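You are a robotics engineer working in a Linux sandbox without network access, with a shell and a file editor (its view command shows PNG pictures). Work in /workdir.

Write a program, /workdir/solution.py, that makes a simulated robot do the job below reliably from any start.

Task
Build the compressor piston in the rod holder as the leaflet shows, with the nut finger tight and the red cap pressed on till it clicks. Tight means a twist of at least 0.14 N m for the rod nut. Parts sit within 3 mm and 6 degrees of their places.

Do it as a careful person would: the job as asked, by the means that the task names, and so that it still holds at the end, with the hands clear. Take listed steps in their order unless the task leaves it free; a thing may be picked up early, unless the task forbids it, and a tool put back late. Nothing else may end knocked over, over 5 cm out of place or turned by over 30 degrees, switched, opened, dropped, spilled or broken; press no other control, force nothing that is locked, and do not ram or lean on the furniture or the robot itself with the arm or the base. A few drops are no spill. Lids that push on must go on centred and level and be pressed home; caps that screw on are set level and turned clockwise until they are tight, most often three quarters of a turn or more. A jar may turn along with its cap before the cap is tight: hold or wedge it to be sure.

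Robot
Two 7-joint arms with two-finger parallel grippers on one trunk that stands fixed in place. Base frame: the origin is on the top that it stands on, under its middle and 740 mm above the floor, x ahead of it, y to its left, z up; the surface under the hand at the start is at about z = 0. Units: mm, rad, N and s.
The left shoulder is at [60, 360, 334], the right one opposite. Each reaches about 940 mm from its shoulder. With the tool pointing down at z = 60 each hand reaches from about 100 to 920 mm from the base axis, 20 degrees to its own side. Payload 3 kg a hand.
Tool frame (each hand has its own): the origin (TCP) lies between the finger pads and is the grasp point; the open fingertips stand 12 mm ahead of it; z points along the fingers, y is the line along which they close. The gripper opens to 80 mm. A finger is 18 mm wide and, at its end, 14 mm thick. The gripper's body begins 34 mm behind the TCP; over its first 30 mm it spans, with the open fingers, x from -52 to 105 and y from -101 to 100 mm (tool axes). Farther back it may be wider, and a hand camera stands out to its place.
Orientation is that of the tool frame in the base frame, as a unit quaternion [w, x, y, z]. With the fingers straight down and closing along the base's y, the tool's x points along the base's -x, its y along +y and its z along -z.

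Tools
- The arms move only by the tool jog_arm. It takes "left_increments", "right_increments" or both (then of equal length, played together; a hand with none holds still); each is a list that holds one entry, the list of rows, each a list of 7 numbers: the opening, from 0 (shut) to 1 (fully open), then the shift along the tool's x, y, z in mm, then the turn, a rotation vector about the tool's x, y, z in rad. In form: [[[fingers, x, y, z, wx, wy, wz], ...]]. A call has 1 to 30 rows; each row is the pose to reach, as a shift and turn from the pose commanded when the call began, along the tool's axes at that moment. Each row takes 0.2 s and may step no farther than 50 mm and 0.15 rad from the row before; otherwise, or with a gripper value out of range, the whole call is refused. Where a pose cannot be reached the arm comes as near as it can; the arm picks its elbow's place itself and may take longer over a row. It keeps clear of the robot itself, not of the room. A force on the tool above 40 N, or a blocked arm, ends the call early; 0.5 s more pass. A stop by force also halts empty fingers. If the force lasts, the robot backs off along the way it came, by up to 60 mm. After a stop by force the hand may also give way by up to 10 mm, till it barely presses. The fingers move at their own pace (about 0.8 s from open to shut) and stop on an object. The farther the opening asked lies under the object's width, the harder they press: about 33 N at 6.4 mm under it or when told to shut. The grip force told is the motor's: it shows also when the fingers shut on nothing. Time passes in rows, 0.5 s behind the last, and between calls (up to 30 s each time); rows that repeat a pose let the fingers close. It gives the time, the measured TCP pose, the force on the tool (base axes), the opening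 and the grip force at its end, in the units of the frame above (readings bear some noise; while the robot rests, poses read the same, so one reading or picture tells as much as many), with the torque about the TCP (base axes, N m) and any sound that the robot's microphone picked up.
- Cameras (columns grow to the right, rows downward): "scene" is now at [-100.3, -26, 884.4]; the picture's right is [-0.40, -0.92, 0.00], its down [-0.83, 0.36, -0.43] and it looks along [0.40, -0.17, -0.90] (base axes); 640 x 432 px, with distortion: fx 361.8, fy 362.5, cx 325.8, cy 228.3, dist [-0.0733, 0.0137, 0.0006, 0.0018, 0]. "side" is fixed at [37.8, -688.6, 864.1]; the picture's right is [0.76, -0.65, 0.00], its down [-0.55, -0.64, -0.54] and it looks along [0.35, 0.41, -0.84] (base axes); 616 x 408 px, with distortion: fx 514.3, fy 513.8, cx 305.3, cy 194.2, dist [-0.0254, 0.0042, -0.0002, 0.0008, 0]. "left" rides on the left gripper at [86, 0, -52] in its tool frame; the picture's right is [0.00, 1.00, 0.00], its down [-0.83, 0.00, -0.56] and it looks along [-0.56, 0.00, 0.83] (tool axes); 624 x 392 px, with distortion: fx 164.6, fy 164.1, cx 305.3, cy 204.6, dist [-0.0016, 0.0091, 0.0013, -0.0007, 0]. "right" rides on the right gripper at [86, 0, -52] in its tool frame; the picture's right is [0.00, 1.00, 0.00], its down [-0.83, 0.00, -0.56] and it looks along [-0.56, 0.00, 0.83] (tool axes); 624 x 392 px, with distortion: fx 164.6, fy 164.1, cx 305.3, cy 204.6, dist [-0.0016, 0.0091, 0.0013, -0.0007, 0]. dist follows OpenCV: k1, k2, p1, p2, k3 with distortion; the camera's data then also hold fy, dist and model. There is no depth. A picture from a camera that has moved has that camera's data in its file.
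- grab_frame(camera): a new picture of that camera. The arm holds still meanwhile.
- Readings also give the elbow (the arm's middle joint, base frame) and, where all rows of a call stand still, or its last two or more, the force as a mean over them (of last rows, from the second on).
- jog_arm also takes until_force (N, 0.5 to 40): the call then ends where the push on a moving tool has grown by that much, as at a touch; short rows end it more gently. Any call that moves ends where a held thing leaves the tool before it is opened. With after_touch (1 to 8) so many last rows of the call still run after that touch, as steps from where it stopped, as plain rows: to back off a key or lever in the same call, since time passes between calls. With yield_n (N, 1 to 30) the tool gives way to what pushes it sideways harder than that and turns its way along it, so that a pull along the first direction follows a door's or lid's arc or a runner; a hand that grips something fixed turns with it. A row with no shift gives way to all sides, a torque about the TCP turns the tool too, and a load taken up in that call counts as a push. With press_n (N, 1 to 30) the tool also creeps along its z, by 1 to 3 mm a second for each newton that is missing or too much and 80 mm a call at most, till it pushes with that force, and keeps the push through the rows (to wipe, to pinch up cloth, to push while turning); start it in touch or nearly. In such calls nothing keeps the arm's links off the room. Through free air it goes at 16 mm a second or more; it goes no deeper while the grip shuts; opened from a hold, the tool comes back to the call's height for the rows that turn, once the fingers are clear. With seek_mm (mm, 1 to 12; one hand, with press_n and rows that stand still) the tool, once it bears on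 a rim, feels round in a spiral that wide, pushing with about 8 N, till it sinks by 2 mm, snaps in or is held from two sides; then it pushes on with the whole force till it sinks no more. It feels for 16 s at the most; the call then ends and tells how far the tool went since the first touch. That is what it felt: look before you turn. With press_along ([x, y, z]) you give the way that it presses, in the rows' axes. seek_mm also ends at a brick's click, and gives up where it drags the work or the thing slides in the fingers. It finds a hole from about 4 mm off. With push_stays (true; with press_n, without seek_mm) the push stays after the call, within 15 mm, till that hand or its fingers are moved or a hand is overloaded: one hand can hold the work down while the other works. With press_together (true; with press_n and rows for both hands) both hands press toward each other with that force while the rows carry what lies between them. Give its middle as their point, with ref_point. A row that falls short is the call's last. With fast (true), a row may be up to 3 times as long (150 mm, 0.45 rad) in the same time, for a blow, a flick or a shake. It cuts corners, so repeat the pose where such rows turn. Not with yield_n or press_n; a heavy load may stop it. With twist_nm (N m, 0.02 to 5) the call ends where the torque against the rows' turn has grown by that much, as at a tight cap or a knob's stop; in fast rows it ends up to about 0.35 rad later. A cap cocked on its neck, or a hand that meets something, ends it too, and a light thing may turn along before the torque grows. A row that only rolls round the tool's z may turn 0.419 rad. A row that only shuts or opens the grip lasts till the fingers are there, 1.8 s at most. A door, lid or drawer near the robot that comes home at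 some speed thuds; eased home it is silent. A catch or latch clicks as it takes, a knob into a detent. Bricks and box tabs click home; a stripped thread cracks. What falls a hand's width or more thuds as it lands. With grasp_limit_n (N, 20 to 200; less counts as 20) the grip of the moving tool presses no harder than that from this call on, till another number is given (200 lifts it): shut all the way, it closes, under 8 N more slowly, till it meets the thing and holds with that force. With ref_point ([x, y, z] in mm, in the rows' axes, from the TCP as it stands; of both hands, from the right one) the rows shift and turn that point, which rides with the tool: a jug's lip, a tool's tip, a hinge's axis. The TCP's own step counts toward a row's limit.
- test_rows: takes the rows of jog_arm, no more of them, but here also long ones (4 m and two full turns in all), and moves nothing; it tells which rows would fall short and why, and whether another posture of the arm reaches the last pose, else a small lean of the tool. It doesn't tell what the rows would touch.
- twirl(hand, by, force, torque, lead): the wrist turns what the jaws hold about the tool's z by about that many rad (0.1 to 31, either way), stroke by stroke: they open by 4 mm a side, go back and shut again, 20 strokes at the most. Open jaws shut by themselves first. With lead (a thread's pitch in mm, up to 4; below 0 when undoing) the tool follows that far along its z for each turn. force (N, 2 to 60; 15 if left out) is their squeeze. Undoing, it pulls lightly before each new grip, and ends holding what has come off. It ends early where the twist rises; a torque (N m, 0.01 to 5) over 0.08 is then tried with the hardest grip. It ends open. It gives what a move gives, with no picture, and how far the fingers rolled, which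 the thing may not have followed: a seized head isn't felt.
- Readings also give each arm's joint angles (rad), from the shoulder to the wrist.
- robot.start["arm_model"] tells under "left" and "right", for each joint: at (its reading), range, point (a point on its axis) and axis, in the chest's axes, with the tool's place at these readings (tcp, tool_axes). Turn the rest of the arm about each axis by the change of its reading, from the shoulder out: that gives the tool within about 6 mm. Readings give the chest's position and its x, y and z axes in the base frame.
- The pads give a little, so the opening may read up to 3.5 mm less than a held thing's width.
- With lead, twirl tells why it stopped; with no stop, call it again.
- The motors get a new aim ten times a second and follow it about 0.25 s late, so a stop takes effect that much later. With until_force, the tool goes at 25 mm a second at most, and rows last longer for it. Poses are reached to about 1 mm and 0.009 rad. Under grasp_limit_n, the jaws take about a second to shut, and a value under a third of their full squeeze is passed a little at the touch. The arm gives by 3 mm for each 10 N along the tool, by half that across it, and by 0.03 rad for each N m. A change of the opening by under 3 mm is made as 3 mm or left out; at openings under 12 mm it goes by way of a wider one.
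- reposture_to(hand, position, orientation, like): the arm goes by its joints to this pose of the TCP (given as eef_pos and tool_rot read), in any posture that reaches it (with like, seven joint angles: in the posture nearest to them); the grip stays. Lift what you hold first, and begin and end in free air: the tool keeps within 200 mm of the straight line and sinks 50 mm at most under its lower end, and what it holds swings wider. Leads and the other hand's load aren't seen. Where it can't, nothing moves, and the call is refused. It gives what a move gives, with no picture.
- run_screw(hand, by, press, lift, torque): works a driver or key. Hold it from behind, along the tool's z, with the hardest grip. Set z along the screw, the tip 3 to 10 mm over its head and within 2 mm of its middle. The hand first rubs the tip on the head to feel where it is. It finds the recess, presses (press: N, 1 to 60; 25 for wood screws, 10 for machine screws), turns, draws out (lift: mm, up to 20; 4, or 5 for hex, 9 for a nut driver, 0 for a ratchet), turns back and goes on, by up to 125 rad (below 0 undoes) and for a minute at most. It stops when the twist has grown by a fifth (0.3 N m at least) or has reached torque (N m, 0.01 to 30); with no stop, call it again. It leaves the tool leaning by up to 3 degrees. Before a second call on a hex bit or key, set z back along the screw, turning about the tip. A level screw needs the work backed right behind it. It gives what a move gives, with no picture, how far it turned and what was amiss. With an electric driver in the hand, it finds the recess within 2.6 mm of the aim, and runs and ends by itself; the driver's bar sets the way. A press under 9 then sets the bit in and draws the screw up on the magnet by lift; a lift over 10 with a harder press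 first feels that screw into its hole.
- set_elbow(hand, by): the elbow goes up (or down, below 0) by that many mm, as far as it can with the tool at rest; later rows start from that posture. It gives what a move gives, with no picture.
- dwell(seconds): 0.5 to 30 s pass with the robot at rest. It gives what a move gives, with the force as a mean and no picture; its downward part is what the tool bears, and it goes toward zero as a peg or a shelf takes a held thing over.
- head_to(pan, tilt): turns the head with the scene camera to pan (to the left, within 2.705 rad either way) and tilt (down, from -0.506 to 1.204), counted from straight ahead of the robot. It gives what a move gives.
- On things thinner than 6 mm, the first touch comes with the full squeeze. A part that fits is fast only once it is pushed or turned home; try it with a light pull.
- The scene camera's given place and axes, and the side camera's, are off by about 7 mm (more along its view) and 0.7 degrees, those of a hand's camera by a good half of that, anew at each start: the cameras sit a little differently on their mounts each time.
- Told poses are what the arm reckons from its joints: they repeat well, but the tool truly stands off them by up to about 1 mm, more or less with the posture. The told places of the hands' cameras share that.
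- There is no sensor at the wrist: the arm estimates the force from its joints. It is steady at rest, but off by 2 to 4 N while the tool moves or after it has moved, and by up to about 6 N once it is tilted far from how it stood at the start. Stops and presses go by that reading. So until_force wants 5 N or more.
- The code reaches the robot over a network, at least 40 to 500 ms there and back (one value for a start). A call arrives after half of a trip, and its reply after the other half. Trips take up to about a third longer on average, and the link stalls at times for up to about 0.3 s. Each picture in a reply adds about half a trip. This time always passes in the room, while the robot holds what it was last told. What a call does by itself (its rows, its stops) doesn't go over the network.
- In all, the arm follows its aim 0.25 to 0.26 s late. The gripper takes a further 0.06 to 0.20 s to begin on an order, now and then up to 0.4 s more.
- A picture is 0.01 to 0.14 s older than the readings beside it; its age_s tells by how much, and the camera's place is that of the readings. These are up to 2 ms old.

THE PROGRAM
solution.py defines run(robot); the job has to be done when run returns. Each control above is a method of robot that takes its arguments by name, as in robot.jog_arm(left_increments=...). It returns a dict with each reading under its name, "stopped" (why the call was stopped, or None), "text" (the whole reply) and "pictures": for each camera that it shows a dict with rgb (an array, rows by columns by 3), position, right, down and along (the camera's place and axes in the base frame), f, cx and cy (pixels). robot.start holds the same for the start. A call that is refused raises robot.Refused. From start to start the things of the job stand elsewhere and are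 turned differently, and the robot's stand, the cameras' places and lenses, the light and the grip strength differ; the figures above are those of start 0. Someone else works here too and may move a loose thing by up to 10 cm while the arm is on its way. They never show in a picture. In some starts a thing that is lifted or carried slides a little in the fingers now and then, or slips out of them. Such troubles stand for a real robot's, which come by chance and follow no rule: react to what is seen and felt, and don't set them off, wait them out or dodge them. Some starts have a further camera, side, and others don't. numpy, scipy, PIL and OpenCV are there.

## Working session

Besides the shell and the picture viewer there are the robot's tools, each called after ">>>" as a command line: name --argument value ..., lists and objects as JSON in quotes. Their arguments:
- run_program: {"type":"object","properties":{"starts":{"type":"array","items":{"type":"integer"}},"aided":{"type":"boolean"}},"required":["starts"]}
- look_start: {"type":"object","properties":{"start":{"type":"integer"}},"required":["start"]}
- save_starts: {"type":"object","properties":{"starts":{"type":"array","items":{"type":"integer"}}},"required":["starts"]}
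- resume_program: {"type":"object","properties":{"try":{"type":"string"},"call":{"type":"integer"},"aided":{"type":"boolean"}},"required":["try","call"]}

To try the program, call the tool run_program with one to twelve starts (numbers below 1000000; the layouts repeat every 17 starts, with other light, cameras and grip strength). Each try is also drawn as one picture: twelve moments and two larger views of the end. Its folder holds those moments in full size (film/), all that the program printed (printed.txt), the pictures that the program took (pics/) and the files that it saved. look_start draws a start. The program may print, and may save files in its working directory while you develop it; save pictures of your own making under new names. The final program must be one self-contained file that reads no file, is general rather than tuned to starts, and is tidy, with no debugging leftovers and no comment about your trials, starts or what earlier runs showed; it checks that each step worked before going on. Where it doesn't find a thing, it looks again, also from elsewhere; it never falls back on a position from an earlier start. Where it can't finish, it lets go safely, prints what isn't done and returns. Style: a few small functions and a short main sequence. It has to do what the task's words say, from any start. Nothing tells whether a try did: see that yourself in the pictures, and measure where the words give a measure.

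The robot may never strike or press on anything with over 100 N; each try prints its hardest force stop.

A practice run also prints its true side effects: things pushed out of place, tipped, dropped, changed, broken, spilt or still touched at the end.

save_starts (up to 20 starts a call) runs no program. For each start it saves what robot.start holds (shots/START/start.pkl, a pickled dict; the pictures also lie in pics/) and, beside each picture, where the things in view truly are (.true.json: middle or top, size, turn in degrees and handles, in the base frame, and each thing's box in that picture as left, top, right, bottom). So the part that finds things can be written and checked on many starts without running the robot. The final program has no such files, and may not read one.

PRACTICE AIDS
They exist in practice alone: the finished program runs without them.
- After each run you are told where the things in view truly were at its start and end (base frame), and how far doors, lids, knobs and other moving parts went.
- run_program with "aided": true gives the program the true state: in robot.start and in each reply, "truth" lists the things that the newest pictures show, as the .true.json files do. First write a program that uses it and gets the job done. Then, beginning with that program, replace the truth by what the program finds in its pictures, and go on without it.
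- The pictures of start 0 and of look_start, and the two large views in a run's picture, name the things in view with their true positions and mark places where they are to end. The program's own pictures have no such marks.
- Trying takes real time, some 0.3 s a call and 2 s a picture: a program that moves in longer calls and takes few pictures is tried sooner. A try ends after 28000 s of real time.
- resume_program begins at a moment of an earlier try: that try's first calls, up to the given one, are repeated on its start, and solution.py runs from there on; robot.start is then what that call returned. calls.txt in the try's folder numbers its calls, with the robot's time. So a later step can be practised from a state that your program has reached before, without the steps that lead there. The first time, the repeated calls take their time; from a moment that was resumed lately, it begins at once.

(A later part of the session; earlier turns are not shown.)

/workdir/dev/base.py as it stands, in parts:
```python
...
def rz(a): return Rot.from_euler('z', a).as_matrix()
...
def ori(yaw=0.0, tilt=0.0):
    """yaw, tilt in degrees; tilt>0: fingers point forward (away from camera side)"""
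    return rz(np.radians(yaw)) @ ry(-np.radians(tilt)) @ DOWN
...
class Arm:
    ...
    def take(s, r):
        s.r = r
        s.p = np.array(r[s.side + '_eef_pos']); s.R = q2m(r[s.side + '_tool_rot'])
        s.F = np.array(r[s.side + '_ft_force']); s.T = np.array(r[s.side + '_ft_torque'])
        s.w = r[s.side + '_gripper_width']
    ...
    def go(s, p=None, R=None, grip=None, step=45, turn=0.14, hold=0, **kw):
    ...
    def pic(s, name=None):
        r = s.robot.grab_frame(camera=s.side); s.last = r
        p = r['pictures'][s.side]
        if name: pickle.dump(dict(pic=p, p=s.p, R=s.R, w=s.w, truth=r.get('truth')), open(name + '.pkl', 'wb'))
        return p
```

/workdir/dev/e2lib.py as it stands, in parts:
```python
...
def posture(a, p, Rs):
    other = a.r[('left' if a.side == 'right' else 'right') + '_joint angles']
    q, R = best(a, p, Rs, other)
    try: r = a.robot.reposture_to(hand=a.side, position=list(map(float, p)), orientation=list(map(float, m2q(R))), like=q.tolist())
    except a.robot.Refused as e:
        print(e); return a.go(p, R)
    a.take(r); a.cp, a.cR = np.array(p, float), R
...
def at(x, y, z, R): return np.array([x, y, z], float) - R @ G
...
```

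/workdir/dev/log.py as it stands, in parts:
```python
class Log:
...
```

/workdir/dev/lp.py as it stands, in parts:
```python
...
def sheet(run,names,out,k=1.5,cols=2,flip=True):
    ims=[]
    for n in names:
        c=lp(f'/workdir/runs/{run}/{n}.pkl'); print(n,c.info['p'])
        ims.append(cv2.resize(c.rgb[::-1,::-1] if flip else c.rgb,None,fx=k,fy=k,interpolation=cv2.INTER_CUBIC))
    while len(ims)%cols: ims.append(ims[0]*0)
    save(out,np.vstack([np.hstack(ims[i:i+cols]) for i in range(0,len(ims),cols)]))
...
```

>>> resume_program --try "007_start0" --call 47 --aided true

```text
start 0: the program ran to its end; ended at 186 s after 94 calls; force stops 0; side effects: none; picture: runs/009_start0/film.png
truly, at the start (base frame, mm): piston rod middle [528.0, 51.0, 103.0], turned -88.0 degrees; bottom plate middle [250.0, -138.0, 10.0], turned -68.0 degrees; rider band middle [255.0, -507.0, 6.0], turned -111.0 degrees; ring carrier middle [222.0, -47.0, 7.0], turned -96.0 degrees; scraper ring middle [389.0, -435.0, 4.0], turned -71.0 degrees; ring carrier middle [178.0, 35.0, 7.0], turned -78.0 degrees; sealing ring middle [179.0, -260.0, 4.0], turned -81.0 degrees; ring carrier middle [282.0, 39.0, 7.0], turned -114.0 degrees; sealing ring middle [213.0, -360.0, 4.0], turned -95.0 degrees; band carrier middle [369.0, 21.0, 9.0], turned -79.0 degrees; rider band middle [390.0, -526.0, 6.0], turned -98.0 degrees; dowel pin middle [529.0, 1.0, 21.0], turned -88.0 degrees; dowel pin middle [531.0, -29.0, 21.0], turned -88.0 degrees; top plate middle [336.0, 162.0, 5.0], turned -111.0 degrees; rod washer middle [532.0, -61.0, 20.0], turned -88.0 degrees; rod nut middle [269.0, -215.0, 6.0], turned -104.0 degrees
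truly, at the end (base frame, mm): piston rod middle [360.0, -180.0, 103.0], turned -90.0 degrees; bottom plate middle [360.0, -180.0, 90.0], turned -98.0 degrees; rider band middle [463.0, -188.0, 6.0], turned 17.0 degrees; ring carrier middle [218.0, -46.0, 7.0], turned -98.0 degrees; scraper ring middle [360.0, -180.0, 104.0], turned 109.0 degrees; ring carrier middle [178.0, 35.0, 7.0], turned -78.0 degrees; sealing ring middle [179.0, -260.0, 4.0], turned -81.0 degrees; ring carrier middle [282.0, 39.0, 7.0], turned -114.0 degrees; sealing ring middle [213.0, -360.0, 4.0], turned -95.0 degrees; band carrier middle [369.0, 21.0, 9.0], turned -79.0 degrees; rider band middle [390.0, -526.0, 6.0], turned -98.0 degrees; dowel pin middle [529.0, 1.0, 21.0], turned -88.0 degrees; dowel pin middle [530.0, -29.0, 21.0], turned -88.0 degrees; top plate middle [336.0, 162.0, 5.0], turned -111.0 degrees; rod washer middle [532.0, -61.0, 20.0], turned -88.0 degrees; rod nut middle [269.0, -215.0, 6.0], turned -104.0 degrees

p2 pick G [ 255.2 -507.1    4. ]
    rider band [242.0, -528.0, 42.0] -111.0 1
    rider band [390.0, -526.0, 6.0] -98.0 0
   w 5.0 G [ 254.7 -506.9   39.9]
    piston rod [360.0, -180.0, 103.0] -90.0 0
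   over [385.0, -181.0, 207.0] 1 9.0 G [ 359.6 -180.3  204.3] w 5.0
stopped: stopped in row 5 (right hand): the force on the tool changed by as much as was asked; the commanded pose now lies on the row's line, as far along as the tool got
   enter [ 360.2 -179.8  198.8] [0.6 1.4 0.3]
   seek [ 361.5 -180.9  198.9] [-1.   1.7  2.7] ['head pan, tilt: [-0.41, 1.122]', 'stops so far: 1, the hardest at 40 N']
stopped: stopped in row 2 (right hand): the force on the tool changed by as much as was asked; the commanded pose now lies on the row's line, as far along as the tool got
   down [ 361.5 -180.5  199. ] [-0.9  1.4  0.1]
    ([387.0, -181.0, 201.0], 1)
   done ([369.0, -180.0, 172.0], [139.0, 206.0], 83, 60.0)
p3 pick G [222.  -46.9   7.8]
    ring carrier [222.0, -47.0, 39.0] -96.0 0
    ring carrier [178.0, 35.0, 7.0] -78.0 0
    ring carrier [282.0, 39.0, 7.0] -114.0 0
   w 40.8 G [221.6 -47.2  40.2]
stopped: stopped in row 3 (right hand): the held thing left the tool; the commanded pose is now the measured one
    piston rod [360.0, -180.0, 103.0] -90.0 0
   over [218.0, -46.0, 7.0] 0 -98.0 G [ 359.7 -179.7  208.5] w 0.0
stopped: stopped in row 6 (right hand): the force on the tool changed by as much as was asked; the commanded pose now lies on the row's line, as far along as the tool got
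   enter [ 361.6 -180.2  202. ] [-0.3  2.3 -0.1]
   seek [ 366.5 -180.2  196.3] [0.6 2.7 1.9] ['stops so far: 1, the hardest at 40 N', 'stopped in row 3 (right hand): it sank and bears again, or is held from two sides; the commanded pose is now the measured one']
stopped: stopped in row 2 (right hand): the force on the tool changed by as much as was asked; the commanded pose now lies on the row's line, as far along as the tool got
   down [ 366.9 -179.8  196.3] [-0.4  3.5  2.6]
    ([218.0, -46.0, 7.0], 0)
   done ([218.0, -46.0, 7.0], [0.0, 13.0], 0, -98.0)
p4 pick G [ 388.9 -434.8    3.1]
    scraper ring [389.0, -435.0, 41.0] -71.0 0
   w 55.0 G [ 388.9 -435.1   40.3]
    piston rod [360.0, -180.0, 103.0] -90.0 0
   over [360.0, -180.0, 204.0] 0 109.0 G [ 359.5 -180.3  203.5] w 55.0
   enter [ 359.9 -179.7  186.2] [ 0.4  2.7 -1.1]
   down [ 360.  -180.   104.9] [-0.1  3.  -0.5]
    ([360.0, -179.0, 106.0], 0)
   done ([360.0, -180.0, 104.0], [99.0, 108.0], 1, 109.0)
```

```bash
cd /workdir; cat runs/009_start0/printed.txt | head -30; cut -c1-120 runs/009_start0/log.txt | head -60; cat > /tmp/a.py <<'E'
from lp import *
sheet('009_start0',['p1_above','p1_held','p1_side','p1_over','p1_down','p1_done'],'/workdir/v/a.png',k=1.5)
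sheet('009_start0',['p2_above','p2_open','p2_held','p3_held','p4_side','p4_down'],'/workdir/v/b.png',k=1.5)
E
dev/py /tmp/a.py
```

```text
p1 pick G [ 250.1 -138.2   12.5]
    bottom plate [250.0, -138.0, 37.0] -68.0 0
   w 45.2 G [ 250.5 -138.2   39.7]
    piston rod [360.0, -180.0, 103.0] -90.0 0
   over [360.0, -179.0, 211.0] 0 -98.0 G [ 359.9 -179.6  213.1] w 45.2
   enter [ 359.6 -180.   195.6] [ 0.4  1.9 -0.4]
stopped: stopped in row 18 (right hand): the force on the tool changed by as much as was asked; the commanded pose now lies on the row's line, as far along as the tool got
   down [ 360.  -179.8   92.2] [0.1 2.5 2.3]
    ([360.0, -180.0, 90.0], 0)
   done ([360.0, -180.0, 90.0], [80.0, 100.0], 0, -98.0)
p2 pick G [ 255.2 -507.1    4. ]
    rider band [242.0, -528.0, 42.0] -111.0 1
    rider band [390.0, -526.0, 6.0] -98.0 0
   w 5.0 G [ 254.7 -506.9   39.9]
    piston rod [360.0, -180.0, 103.0] -90.0 0
   over [385.0, -181.0, 207.0] 1 9.0 G [ 359.6 -180.3  204.3] w 5.0
stopped: stopped in row 5 (right hand): the force on the tool changed by as much as was asked; the commanded pose now lies on the row's line, as far along as the tool got
   enter [ 360.2 -179.8  198.8] [0.6 1.4 0.3]
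   seek [ 361.5 -180.9  198.9] [-1.   1.7  2.7] ['head pan, tilt: [-0.41, 1.122]', 'stops so far: 1, the hardest at 40 N']
stopped: stopped in row 2 (right hand): the force on the tool changed by as much as was asked; the commanded pose now lies on the row's line, as far along as the tool got
   down [ 361.5 -180.5  199. ] [-0.9  1.4  0.1]
    ([387.0, -181.0, 201.0], 1)
   done ([369.0, -180.0, 172.0], [139.0, 206.0], 83, 60.0)
p3 pick G [222.  -46.9   7.8]
    ring carrier [222.0, -47.0, 39.0] -96.0 0
    ring carrier [178.0, 35.0, 7.0] -78.0 0
    ring carrier [282.0, 39.0, 7.0] -114.0 0
   w 40.8 G [221.6 -47.2  40.2]
stopped: stopped in row 3 (right hand): the held thing left the tool; the commanded pose is now the measured one
    piston rod [360.0, -180.0, 103.0] -90.0 0
1 reposture_to r t 58.5 p [249.8, -137.0, 253.6] w 39.5 0.1 F [0.2, 0.5, -1.4] T [0.1, -0.16, 0.02] q [1.58, -0.44, -0.3
2 jog_arm r t 59.7 p [249.8, -137.0, 253.5] w 79.5 0.1 F [0.1, 0.5, -1.4] T [0.11, -0.16, 0.02] q [1.58, -0.44, -0.37, 2
3 jog_arm r t 61.4 p [249.4, -137.6, 68.5] w 79.5 0.3 F [0.5, 0.7, 0.0] T [-0.01, -0.06, -0.15] q [1.52, 0.17, -0.38, 2.
4 grab_frame {'camera': 'right'} taken
5 jog_arm r t 62.9 p [249.5, -137.1, 26.0] w 79.5 0.1 F [1.1, 1.9, 1.2] T [-0.17, 0.1, -0.09] q [1.55, 0.34, -0.41, 2.71
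6 grab_frame {'camera': 'right'} taken
7 jog_arm r t 64.7 p [249.6, -137.2, 26.2] w 45.2 33.2 F [0.5, 1.8, 1.0] T [-0.19, 0.05, -0.05] q [1.55, 0.34, -0.41, 2.
8 jog_arm r t 66.0 p [249.9, -137.1, 53.2] w 45.2 32.5 F [-1.3, 1.3, -1.5] T [-0.2, -0.19, 0.02] q [1.55, 0.23, -0.42, 2
9 grab_frame {'camera': 'right'} taken
10 jog_arm r t 67.7 p [249.4, -137.3, 253.3] w 45.2 32.9 F [2.3, 1.9, -1.6] T [-0.17, -0.01, -0.28] q [1.57, -0.43, -0.3
11 reposture_to r t 69.3 p [359.7, -178.9, 253.3] w 45.2 32.8 F [-1.6, 4.1, -1.4] T [-0.43, 0.01, 0.21] q [1.1, -0.18, -
12 jog_arm r t 70.4 p [359.6, -141.0, 226.3] w 45.2 32.7 F [0.1, 1.2, -2.1] T [-0.19, 0.05, 0.01] q [1.12, -0.05, -0.26,
13 grab_frame {'camera': 'right'} taken
14 jog_arm r t 71.5 p [359.9, -178.4, 226.7] w 45.2 32.8 F [-0.7, 3.2, -1.0] T [-0.09, 0.02, -0.12] q [1.08, -0.13, -0.2
15 grab_frame {'camera': 'right'} taken
16 jog_arm r t 72.4 p [360.0, -178.2, 226.7] w 45.2 32.4 F [-0.7, 3.2, -1.0] T [-0.1, 0.02, -0.12] q [1.08, -0.13, -0.29
17 jog_arm r t 74.7 p [359.7, -178.8, 209.2] w 45.2 33.0 F [0.4, 1.9, -0.4] T [-0.14, 0.01, -0.15] q [1.07, -0.09, -0.29
18 jog_arm r t 79.9 p [360.0, -178.7, 105.8] w 45.2 32.7 F [0.1, 2.5, 2.3] T [-0.05, 0.1, -0.04] q [1.04, 0.18, -0.28, 2
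19 grab_frame {'camera': 'right'} taken
20 jog_arm r t 81.1 p [360.0, -178.7, 105.8] w 80.0 0.1 F [0.1, 2.3, 2.0] T [-0.09, 0.14, -0.07] q [1.04, 0.18, -0.28, 2
21 jog_arm r t 82.5 p [359.4, -178.5, 208.6] w 80.0 0.0 F [-0.3, 1.0, -0.4] T [-0.19, -0.16, -0.12] q [1.03, -0.09, -0.2
22 grab_frame {'camera': 'right'} taken
23 jog_arm r t 83.4 p [359.8, -178.5, 254.0] w 80.0 0.0 F [0.2, 2.5, -1.1] T [-0.13, -0.08, -0.08] q [1.03, -0.18, -0.23
24 reposture_to r t 86.2 p [256.0, -507.6, 253.3] w 80.0 0.0 F [-0.6, 2.5, 0.2] T [-0.18, -0.06, 0.14] q [-0.19, -0.37, 
25 jog_arm r t 86.9 p [256.2, -507.4, 253.3] w 80.0 0.0 F [-0.6, 2.6, 0.1] T [-0.19, -0.05, 0.14] q [-0.19, -0.37, -0.41
26 jog_arm r t 88.7 p [255.6, -507.5, 68.5] w 80.0 0.1 F [-1.0, 2.2, 0.9] T [-0.1, -0.1, 0.18] q [-0.16, 0.19, -0.42, 2.
27 grab_frame {'camera': 'right'} taken
28 jog_arm r t 90.4 p [256.3, -507.7, 17.5] w 80.0 0.1 F [1.5, 3.2, 0.5] T [-0.38, 0.31, 0.4] q [-0.19, 0.38, -0.36, 2.6
29 grab_frame {'camera': 'right'} taken
30 jog_arm r t 92.1 p [256.4, -507.6, 17.5] w 5.0 32.7 F [1.9, 3.8, 0.5] T [-0.35, 0.31, 0.38] q [-0.19, 0.38, -0.36, 2.
31 jog_arm r t 93.6 p [255.7, -507.5, 53.4] w 5.0 33.2 F [0.9, 3.1, -0.7] T [-0.1, 0.31, 0.07] q [-0.17, 0.24, -0.4, 2.7
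32 grab_frame {'camera': 'right'} taken
33 jog_arm r t 95.3 p [255.7, -507.2, 253.2] w 5.0 32.4 F [0.1, 3.3, -1.6] T [-0.18, 0.33, 0.2] q [-0.19, -0.37, -0.41, 
34 reposture_to r t 98.3 p [359.5, -178.3, 253.3] w 5.0 33.2 F [-0.7, 2.2, -2.1] T [-0.33, -0.02, -0.01] q [-0.16, -0.3,
35 jog_arm r t 99.5 p [360.1, -140.6, 217.0] w 5.0 33.1 F [0.9, 2.0, -2.1] T [-0.28, 0.09, -0.01] q [-0.2, -0.05, 1.05, 
36 grab_frame {'camera': 'right'} taken
37 jog_arm r t 100.5 p [359.6, -179.1, 217.8] w 5.0 33.2 F [-0.1, 2.6, -0.7] T [-0.08, 0.05, 0.01] q [-0.2, -0.2, 0.98, 
38 grab_frame {'camera': 'right'} taken
39 jog_arm r t 101.4 p [359.6, -179.0, 217.8] w 5.0 33.0 F [0.0, 2.6, -0.6] T [-0.07, 0.07, 0.0] q [-0.2, -0.2, 0.98, 2.
40 jog_arm r t 103.0 p [360.2, -178.6, 212.3] w 5.0 33.1 F [0.6, 1.4, 0.3] T [-0.17, 0.19, -0.01] q [-0.2, -0.17, 0.99, 
41 jog_arm r t 120.2 p [361.5, -179.7, 212.5] w 5.0 32.8 F [-1.0, 1.7, 2.7] T [-0.19, -0.06, -0.07] q [-0.18, -0.17, 0.9
42 jog_arm r t 121.2 p [361.5, -179.3, 212.5] w 5.0 33.5 F [-0.9, 1.4, 0.1] T [-0.22, -0.12, 0.03] q [-0.18, -0.17, 0.96
43 grab_frame {'camera': 'right'} taken
44 jog_arm r t 122.6 p [361.3, -179.4, 212.1] w 79.5 0.0 F [-1.5, 1.2, -0.9] T [-0.13, -0.14, 0.03] q [-0.18, -0.17, 0.9
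45 jog_arm r t 123.6 p [361.0, -180.3, 208.5] w 79.5 0.1 F [-0.7, 1.1, -0.2] T [0.02, -0.13, 0.01] q [-0.18, -0.16, 0.96
46 grab_frame {'camera': 'right'} taken
47 jog_arm r t 124.5 p [361.7, -180.0, 254.0] w 79.5 0.1 F [1.6, 1.6, -1.1] T [-0.19, 0.13, -0.33] q [-0.13, -0.3, 0.9, 
48 reposture_to r t 126.2 p [222.4, -45.8, 253.9] w 79.5 0.1 F [0.5, 1.1, 0.1] T [-0.08, 0.06, 0.19] q [-0.04, -0.05, 1.
49 jog_arm r t 127.0 p [222.4, -45.8, 253.8] w 79.5 0.1 F [0.5, 1.0, 0.1] T [-0.08, 0.06, 0.21] q [-0.04, -0.04, 1.12, 2
50 jog_arm r t 128.8 p [222.6, -45.7, 68.3] w 79.5 0.0 F [-0.4, 2.9, -1.5] T [-0.33, 0.17, 0.14] q [0.17, 0.58, 0.87, 2.
51 grab_frame {'camera': 'right'} taken
52 jog_arm r t 130.4 p [222.6, -45.9, 21.3] w 79.5 0.1 F [-1.1, 3.6, -0.4] T [-0.23, -0.06, 0.31] q [0.23, 0.71, 0.78, 2
53 grab_frame {'camera': 'right'} taken
54 jog_arm r t 131.7 p [222.7, -45.9, 21.3] w 40.8 32.7 F [-1.3, 3.5, -0.4] T [-0.23, -0.06, 0.3] q [0.23, 0.71, 0.78, 2
55 jog_arm r t 133.3 p [222.2, -46.2, 53.7] w 40.8 32.8 F [0.2, 3.4, -2.0] T [-0.26, 0.25, 0.03] q [0.18, 0.62, 0.84, 2.
56 grab_frame {'camera': 'right'} taken
57 jog_arm r t 134.5 p [222.6, -46.4, 159.0] w 0.0 17.2 F [-0.5, 2.2, -0.2] T [-0.23, 0.1, -0.01] q [-0.01, 0.32, 1.09, 
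58 reposture_to r t 136.5 p [359.9, -179.4, 253.1] w 0.0 16.9 F [-0.2, 2.5, -1.4] T [-0.29, 0.01, -0.07] q [0.07, -0.24,
59 jog_arm r t 137.7 p [359.9, -140.0, 221.1] w 0.0 17.1 F [0.0, 1.3, -1.6] T [-0.22, -0.11, -0.16] q [0.08, -0.05, 0.78
60 grab_frame {'camera': 'right'} taken
p1_above [ 249.4 -137.6   68.5]
p1_held [ 249.9 -137.1   53.2]
p1_side [ 359.6 -141.   226.3]
p1_over [ 359.9 -178.4  226.7]
p1_down [ 360.  -178.7  105.8]
p1_done [ 359.4 -178.5  208.6]
p2_above [ 255.6 -507.5   68.5]
p2_open [ 256.3 -507.7   17.5]
p2_held [ 255.7 -507.5   53.4]
p3_held [222.2 -46.2  53.7]
p4_side [ 359.8 -140.9  216.2]
p4_down [ 360.  -178.8  118.5]
```

View /workdir/v/a.png

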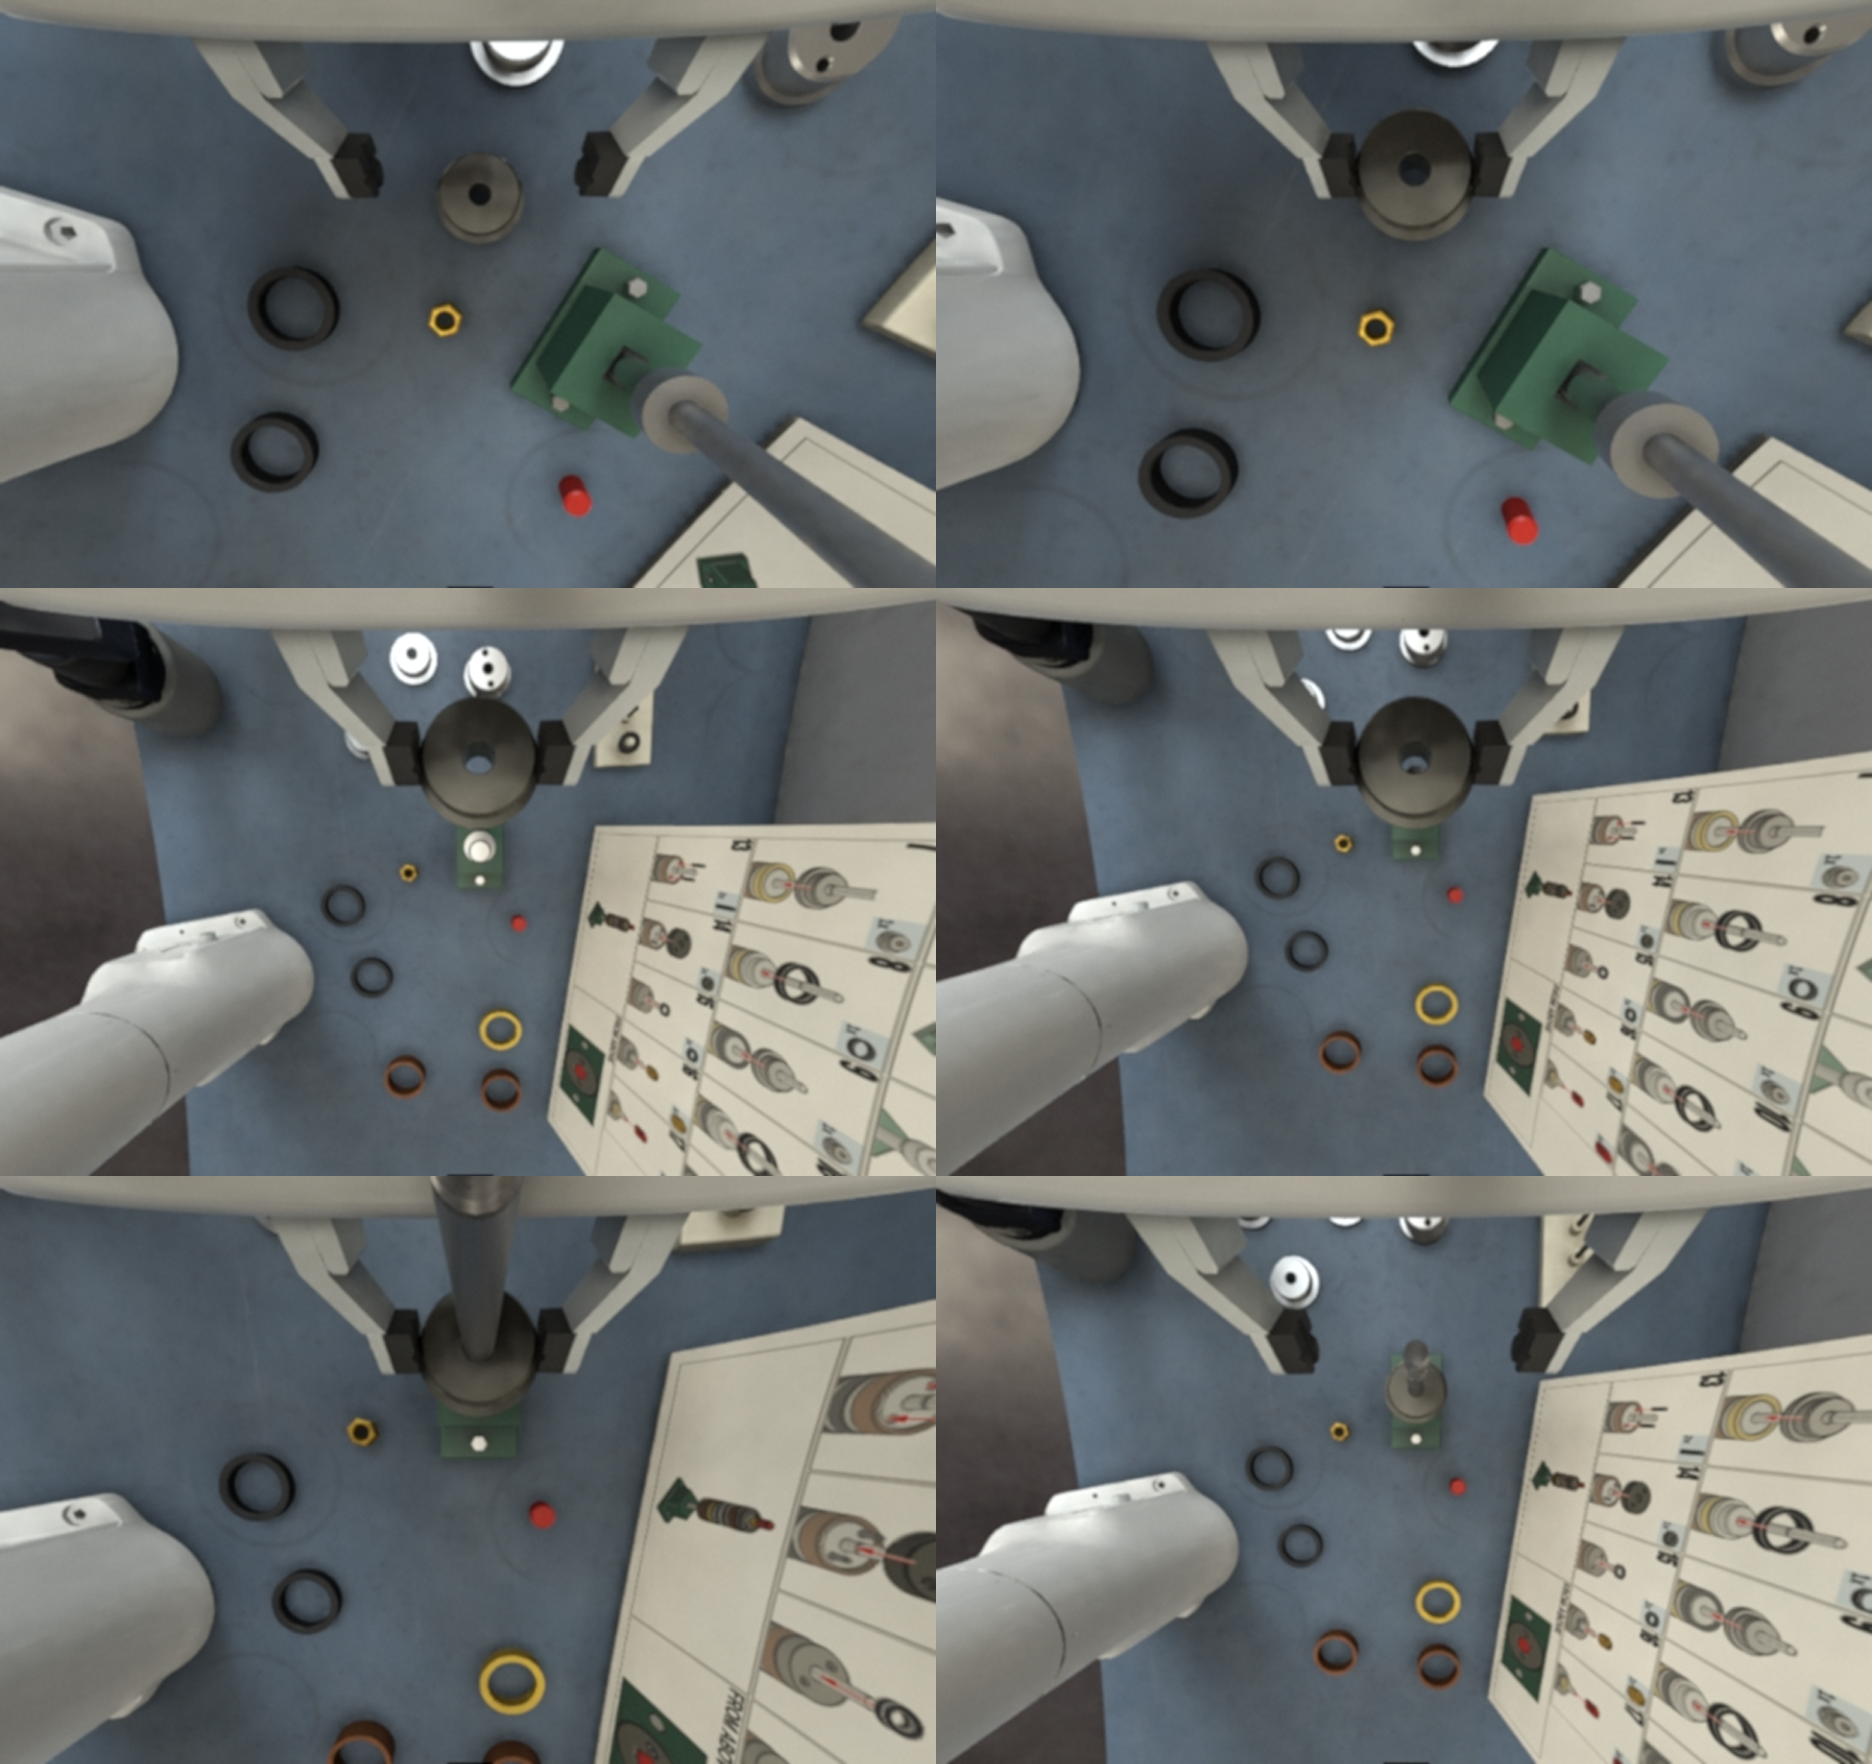

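View /workdir/v/b.png

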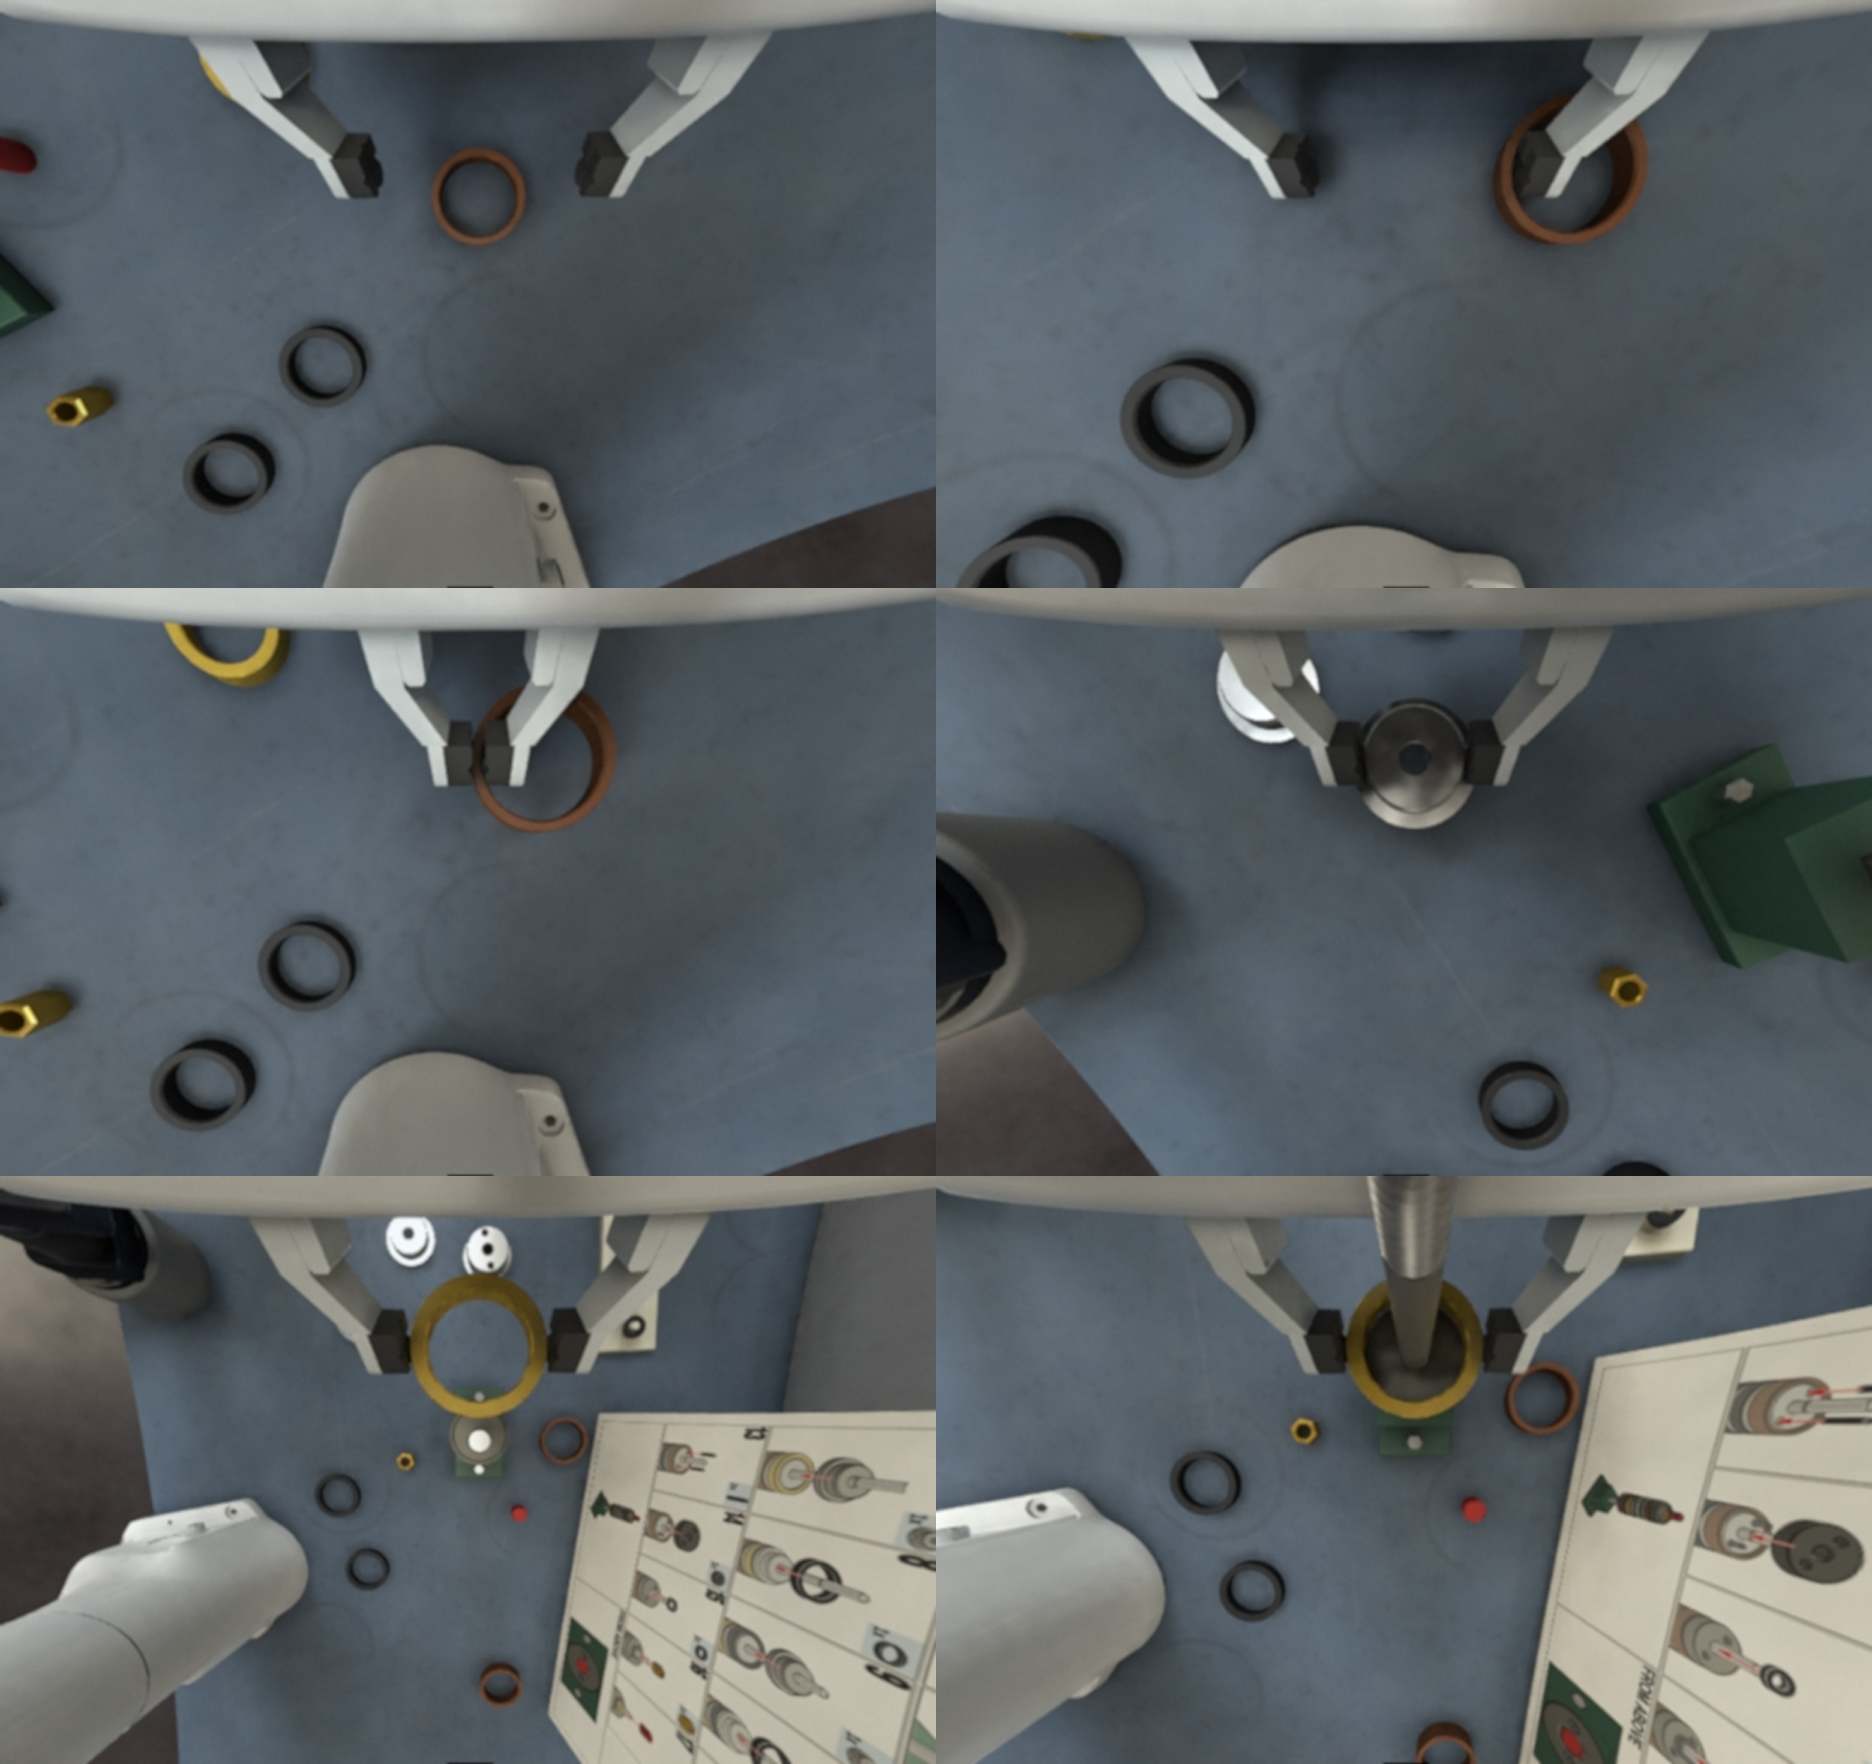

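```bash
cd /workdir; cat > dev/e3lib.py <<'E'
def find(A, name, near, low=False):
    c = [t for t in A.last['truth'] if t['name'] == name and (not low or t['centre'][2] < 35)]
    return min(c, key=lambda t: np.hypot(*(np.array(t['centre'][:2]) - near))) if c else None
def gp(A): return (A.p + A.R @ G).round(1)
def tpick(A, name, tag, x, y, z, yaw, **kw):
    R = ori(yaw, TILT)
    posture(A, at(x, y, 240, R), [R]); A.go(grip=1)
    for i in range(6):
        A.go(at(x, y, 55, R), grip=1, hold=1); A.pic(tag + '_above')
        t = find(A, name, (x, y), True); d = np.hypot(t['centre'][0] - x, t['centre'][1] - y); x, y = t['centre'][:2]
        if d > 5: print('   moved', t['centre'], t['tilt']); continue
        A.go(at(x, y, z, R), step=15, hold=1); A.pic(tag + '_open'); print(tag, 'pick G', gp(A))
        t = find(A, name, (x, y), True)
        if np.hypot(t['centre'][0] - x, t['centre'][1] - y) > 3: continue
        A.go(grip=0, **kw); r = A.go(at(x, y, 40, R), step=10, hold=1); A.pic(tag + '_held'); print('   w', A.w, 'G', gp(A), find(A, name, (x, y))['centre'])
        if r['stopped']: continue
        r = A.go(at(x, y, 240, R), step=25)
        if not r['stopped']: return t
        print('   lost at', gp(A))
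def tplace(A, name, tag, zg, z, yaw, X=360, Y=-180, off=(0, 0)):
    """zg: grip height above the part's bottom; z: bottom's goal"""
    R = ori(yaw, TILT); u = rz(np.radians(yaw))[:2, 0]
    posture(A, at(X, Y, 240, R), [R])
    A.go(at(X + 38 * u[0], Y + 38 * u[1], 200 + zg, R), hold=1); A.pic(tag + '_side')
    A.go(at(X, Y, 200 + zg, R), hold=1); A.pic(tag + '_over'); t = find(A, name, (X, Y)); print('   over', t['centre'], t['tilt'], t['yaw'], 'G', gp(A), 'w', A.w)
    X += off[0]; Y += off[1]
    A.go(at(X, Y, 200 + zg, R))
    def seek():
        d = (A.cR.T @ [0, 0, -1]).tolist()
        r = A.robot.jog_arm(**{A.side + '_increments': [[[0, 0, 0, 0, 0, 0, 0]] * 3]}, press_n=6, seek_mm=4, press_along=d); A.take(r); A.cp, A.cR = A.p.copy(), A.R.copy()
        print('   seek', gp(A), A.F, r['stopped']); return gp(A)[:2]
    r = A.go(at(X, Y, 183 + zg, R), step=2, until_force=6); print('   enter', gp(A), A.F)
    if r['stopped']: X, Y = seek()
    r = A.go(at(X, Y, z + zg - 3, R), step=6, until_force=8); print('   down', gp(A), A.F); A.pic(tag + '_down'); t = find(A, name, (X, Y)); print('   ', t and (t['centre'], t['tilt']))
    if gp(A)[2] > z + zg + 2:
        seek(); A.pic(tag + '_down2'); t = find(A, name, (X, Y)); print('   ', t and (t['centre'], t['tilt']))
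    A.go(grip=1); A.go(at(X, Y, 195, R), hold=1); A.pic(tag + '_done'); t = find(A, name, (X, Y)); print('   done', t and (t['centre'], t['foot_top_z'], t['tilt'], t['yaw']))
    A.go(at(X, Y, 240, R))
E
cat > dev/e3.py <<'E'
def run(robot):
    robot = Log(robot)
    L, A = Arm(robot, 'left'), Arm(robot, 'right')
    tpick(A, 'rider band', 'p2', 255, -507, 4, -30); tplace(A, 'rider band', 'p2', 4, 88, 90)
    tpick(A, 'ring carrier', 'p3', 222, -47, 8, 60); tplace(A, 'ring carrier', 'p3', 8, 100, 90, off=(1.5, 0))
    tpick(A, 'scraper ring', 'p4', 389, -435, 3, -90); tplace(A, 'scraper ring', 'p4', 3, 105, 90, off=(0, 1.5))
    tpick(A, 'ring carrier', 'p5', 178, 35, 8, 60); tplace(A, 'ring carrier', 'p5', 8, 113, 90, off=(0, 2.5))
    tpick(A, 'sealing ring', 'p6', 179, -260, 3, 10); tplace(A, 'sealing ring', 'p6', 3, 118, 90)
E
cat dev/base.py dev/kin.py dev/log.py dev/e2lib.py dev/e3lib.py dev/e3.py > solution.py; sed -n 66,74p runs/009_start0/calls.txt | cut -c1-150
```

```text
66 79.9 s grab_frame
67 81.1 s jog_arm
68 82.5 s jog_arm
69 82.6 s grab_frame
70 83.4 s jog_arm
71 86.2 s reposture_to
72 86.9 s jog_arm
73 88.7 s jog_arm
74 88.8 s grab_frame
```

>>> resume_program --try "009_start0" --call 70 --aided true

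```text
start 0: the program ran to its end; ended at 227 s after 121 calls; force stops 0; side effects: none; picture: runs/010_start0/film.png
truly, at the start (base frame, mm): piston rod middle [528.0, 51.0, 103.0], turned -88.0 degrees; bottom plate middle [250.0, -138.0, 10.0], turned -68.0 degrees; rider band middle [255.0, -507.0, 6.0], turned -111.0 degrees; ring carrier middle [222.0, -47.0, 7.0], turned -96.0 degrees; scraper ring middle [389.0, -435.0, 4.0], turned -71.0 degrees; ring carrier middle [178.0, 35.0, 7.0], turned -78.0 degrees; sealing ring middle [179.0, -260.0, 4.0], turned -81.0 degrees; ring carrier middle [282.0, 39.0, 7.0], turned -114.0 degrees; sealing ring middle [213.0, -360.0, 4.0], turned -95.0 degrees; band carrier middle [369.0, 21.0, 9.0], turned -79.0 degrees; rider band middle [390.0, -526.0, 6.0], turned -98.0 degrees; dowel pin middle [529.0, 1.0, 21.0], turned -88.0 degrees; dowel pin middle [531.0, -29.0, 21.0], turned -88.0 degrees; top plate middle [336.0, 162.0, 5.0], turned -111.0 degrees; rod washer middle [532.0, -61.0, 20.0], turned -88.0 degrees; rod nut middle [269.0, -215.0, 6.0], turned -104.0 degrees
truly, at the end (base frame, mm): piston rod middle [360.0, -180.0, 103.0], turned -90.0 degrees; bottom plate middle [360.0, -180.0, 90.0], turned -97.0 degrees; rider band middle [360.0, -180.0, 94.0], turned 9.0 degrees; ring carrier middle [360.0, -180.0, 107.0], turned -66.0 degrees; scraper ring middle [360.0, -179.0, 109.0], turned 109.0 degrees; ring carrier middle [360.0, -180.0, 120.0], turned -48.0 degrees; sealing ring middle [360.0, -179.0, 123.0], turned 0.0 degrees; ring carrier middle [282.0, 39.0, 7.0], turned -114.0 degrees; sealing ring middle [213.0, -360.0, 4.0], turned -95.0 degrees; band carrier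 middle [369.0, 21.0, 9.0], turned -79.0 degrees; rider band middle [390.0, -526.0, 6.0], turned -98.0 degrees; dowel pin middle [529.0, 1.0, 21.0], turned -88.0 degrees; dowel pin middle [530.0, -29.0, 21.0], turned -88.0 degrees; top plate middle [336.0, 162.0, 5.0], turned -111.0 degrees; rod washer middle [532.0, -61.0, 20.0], turned -88.0 degrees; rod nut middle [269.0, -215.0, 6.0], turned -104.0 degrees
.0, 42.0]
   over [360.0, -181.0, 205.0] 2 9.0 G [ 359.8 -180.5  204.2] w 55.0
   enter [ 360.5 -180.4  187.6] [ 1.1  3.1 -0.5]
stopped: stopped in row 17 (right hand): the force on the tool changed by as much as was asked; the commanded pose now lies on the row's line, as far along as the tool got
   down [ 360.7 -180.    93.5] [-0.4  3.3  2.1]
    ([361.0, -180.0, 94.0], 0)
   done ([361.0, -180.0, 94.0], [88.0, 100.0], 0, 9.0)
p3 pick G [221.8 -47.    7.8]
   w 40.8 G [221.6 -47.1  39.9] [222.0, -46.0, 39.0]
   over [360.0, -179.0, 207.0] 0 -66.0 G [ 360.2 -180.   208.2] w 40.8
   enter [ 361.7 -180.1  191. ] [-0.4  1.6 -1.7]
stopped: stopped in row 15 (right hand): the force on the tool changed by as much as was asked; the commanded pose now lies on the row's line, as far along as the tool got
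   down [ 361.  -179.9  108.2] [-1.3  0.7  0.4]
    ([361.0, -179.0, 107.0], 0)
   done ([360.0, -180.0, 107.0], [100.0, 114.0], 0, -66.0)
p4 pick G [ 388.8 -435.3    3.3]
   w 54.8 G [ 388.6 -434.3   40. ] [389.0, -434.0, 41.0]
   over [360.0, -180.0, 204.0] 0 109.0 G [ 359.5 -179.7  203.1] w 54.8
   enter [ 360.  -178.5  185.6] [ 0.1  1.4 -2.3]
stopped: stopped in row 14 (right hand): the force on the tool changed by as much as was asked; the commanded pose now lies on the row's line, as far along as the tool got
   down [ 360.3 -178.2  108.6] [ 0.6  1.4 -0.5]
    ([360.0, -178.0, 109.0], 1)
   done ([360.0, -180.0, 109.0], [105.0, 113.0], 0, 109.0)
p5 pick G [177.6  34.8   7.7]
   w 41.0 G [177.9  35.1  40. ] [178.0, 35.0, 39.0]
   over [360.0, -180.0, 107.0] 0 -66.0 G [ 359.8 -180.3  208.1] w 41.0
   enter [ 359.9 -177.3  190.7] [ 0.4  2.3 -0.4]
stopped: stopped in row 13 (right hand): the force on the tool changed by as much as was asked; the commanded pose now lies on the row's line, as far along as the tool got
   down [ 360.2 -178.3  121.3] [-0.5  0.1  0.7]
    ([360.0, -178.0, 107.0], 1)
   done ([360.0, -180.0, 107.0], [100.0, 114.0], 0, -66.0)
p6 pick G [ 178.6 -260.     2.9]
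   w 55.0 G [ 179.1 -260.3   40.1] [180.0, -260.0, 41.0]
   over [360.0, -178.0, 204.0] 0 -1.0 G [ 359.8 -179.4  202.6] w 55.0
   enter [ 360.4 -179.8  186. ] [-0.6  1.2  0.2]
stopped: stopped in row 12 (right hand): the force on the tool changed by as much as was asked; the commanded pose now lies on the row's line, as far along as the tool got
   down [ 360.1 -180.2  120.9] [-0.3  3.2  1.5]
    ([360.0, -179.0, 123.0], 0)
   done ([360.0, -179.0, 123.0], [119.0, 127.0], 0, 0.0)
```

```bash
cd /workdir; cat >> dev/e3lib.py <<'E'
def vpick(A, name, tag, x, y, z, yaw, dx=0, grip=0.4, **kw):
    R = ori(yaw, 0); o = R @ [dx, 0, 0]
    posture(A, np.array([x, y, 240]) - o, [R]); A.go(grip=grip)
    for i in range(4):
        A.go(np.array([x, y, z + 30]) - o, grip=grip, hold=1); A.pic(tag + '_above')
        t = find(A, name, (x, y), True); d = np.hypot(t['centre'][0] - x, t['centre'][1] - y); x, y = t['centre'][:2]
        if d > 5: print('   moved', t['centre'], t['tilt']); continue
        A.go(np.array([x, y, z]) - o, step=10, hold=1); A.pic(tag + '_open'); print(tag, 'pick', A.p)
        t = find(A, name, (x, y), True)
        if np.hypot(t['centre'][0] - x, t['centre'][1] - y) > 3: continue
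        A.go(grip=0, **kw); r = A.go(np.array([x, y, z + 40]) - o, step=8, hold=1); A.pic(tag + '_held'); t = find(A, name, (x, y)); print('   w', A.w, A.p, t['centre'], t['tilt'])
        if r['stopped']: continue
        r = A.go(np.array([x, y, 240]) - o, step=25)
        if not r['stopped']: return t
        print('   lost at', A.p)
def vseek(A, n=6, mm=3):
    r = A.robot.jog_arm(**{A.side + '_increments': [[[0, 0, 0, 0, 0, 0, 0]] * 3]}, press_n=n, seek_mm=mm); A.take(r); A.cp, A.cR = A.p.copy(), A.R.copy()
    print('   seek', A.p, A.F, r['stopped'])
def show(A, name, tag, X=360, Y=-180):
    A.pic(tag); c = [t for t in A.last['truth'] if t['name'] == name and np.hypot(t['centre'][0] - X, t['centre'][1] - Y) < 30]
    print('  ', tag, A.p, A.F, 'w', A.w, [(t['centre'], t['foot_top_z'], t['tilt'], t['yaw']) for t in c])
def pin(A, tag, x, y, s, off):
    vpick(A, 'dowel pin', tag, x, y, 35.5, -90, dx=-3.5, grip=0.25)
    R = ori(-90 * s, 0); h = np.array([360 + off[0], -180 + off[1] + s * 20.5, 0])
    posture(A, h + [0, 0, 240], [R])
    A.go(h + [0, 0, 188], hold=1); show(A, 'dowel pin', tag + '_over')
    r = A.go(h + [0, 0, 168], step=2, until_force=5); show(A, 'dowel pin', tag + '_down')
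    if A.p[2] > 176: vseek(A); show(A, 'dowel pin', tag + '_down2')
    A.go(grip=0.2); A.go(A.cp + [0, 0, 20], step=10); show(A, 'dowel pin', tag + '_done'); A.go(h + [0, 0, 240])
E
cat > dev/e3.py <<'E'
def run(robot):
    robot = Log(robot)
    L, A = Arm(robot, 'left'), Arm(robot, 'right')
    tpick(A, 'ring carrier', 'p7', 282, 39, 8, 60); tplace(A, 'ring carrier', 'p7', 8, 127, 60, off=(0, -3.5))
    tpick(A, 'sealing ring', 'p8', 213, -360, 3, 0); tplace(A, 'sealing ring', 'p8', 3, 132, 60, off=(2.5, 0))
    tpick(A, 'band carrier', 'p9', 369, 21, 10, 101); tplace(A, 'band carrier', 'p9', 10, 140, 90)
    tpick(A, 'rider band', 'p10', 390, -526, 4, -90); tplace(A, 'rider band', 'p10', 4, 145, 60, off=(1.5, 0))
    pin(A, 'pin1', 529, 1, 1, (0, 0)); pin(A, 'pin2', 530, -29, -1, (1.2, 0))
E
cat dev/base.py dev/kin.py dev/log.py dev/e2lib.py dev/e3lib.py dev/e3.py > solution.py; tail -2 runs/010_start0/calls.txt | cut -c1-150
```

```text
190 226.0 s grab_frame
191 226.8 s jog_arm
```

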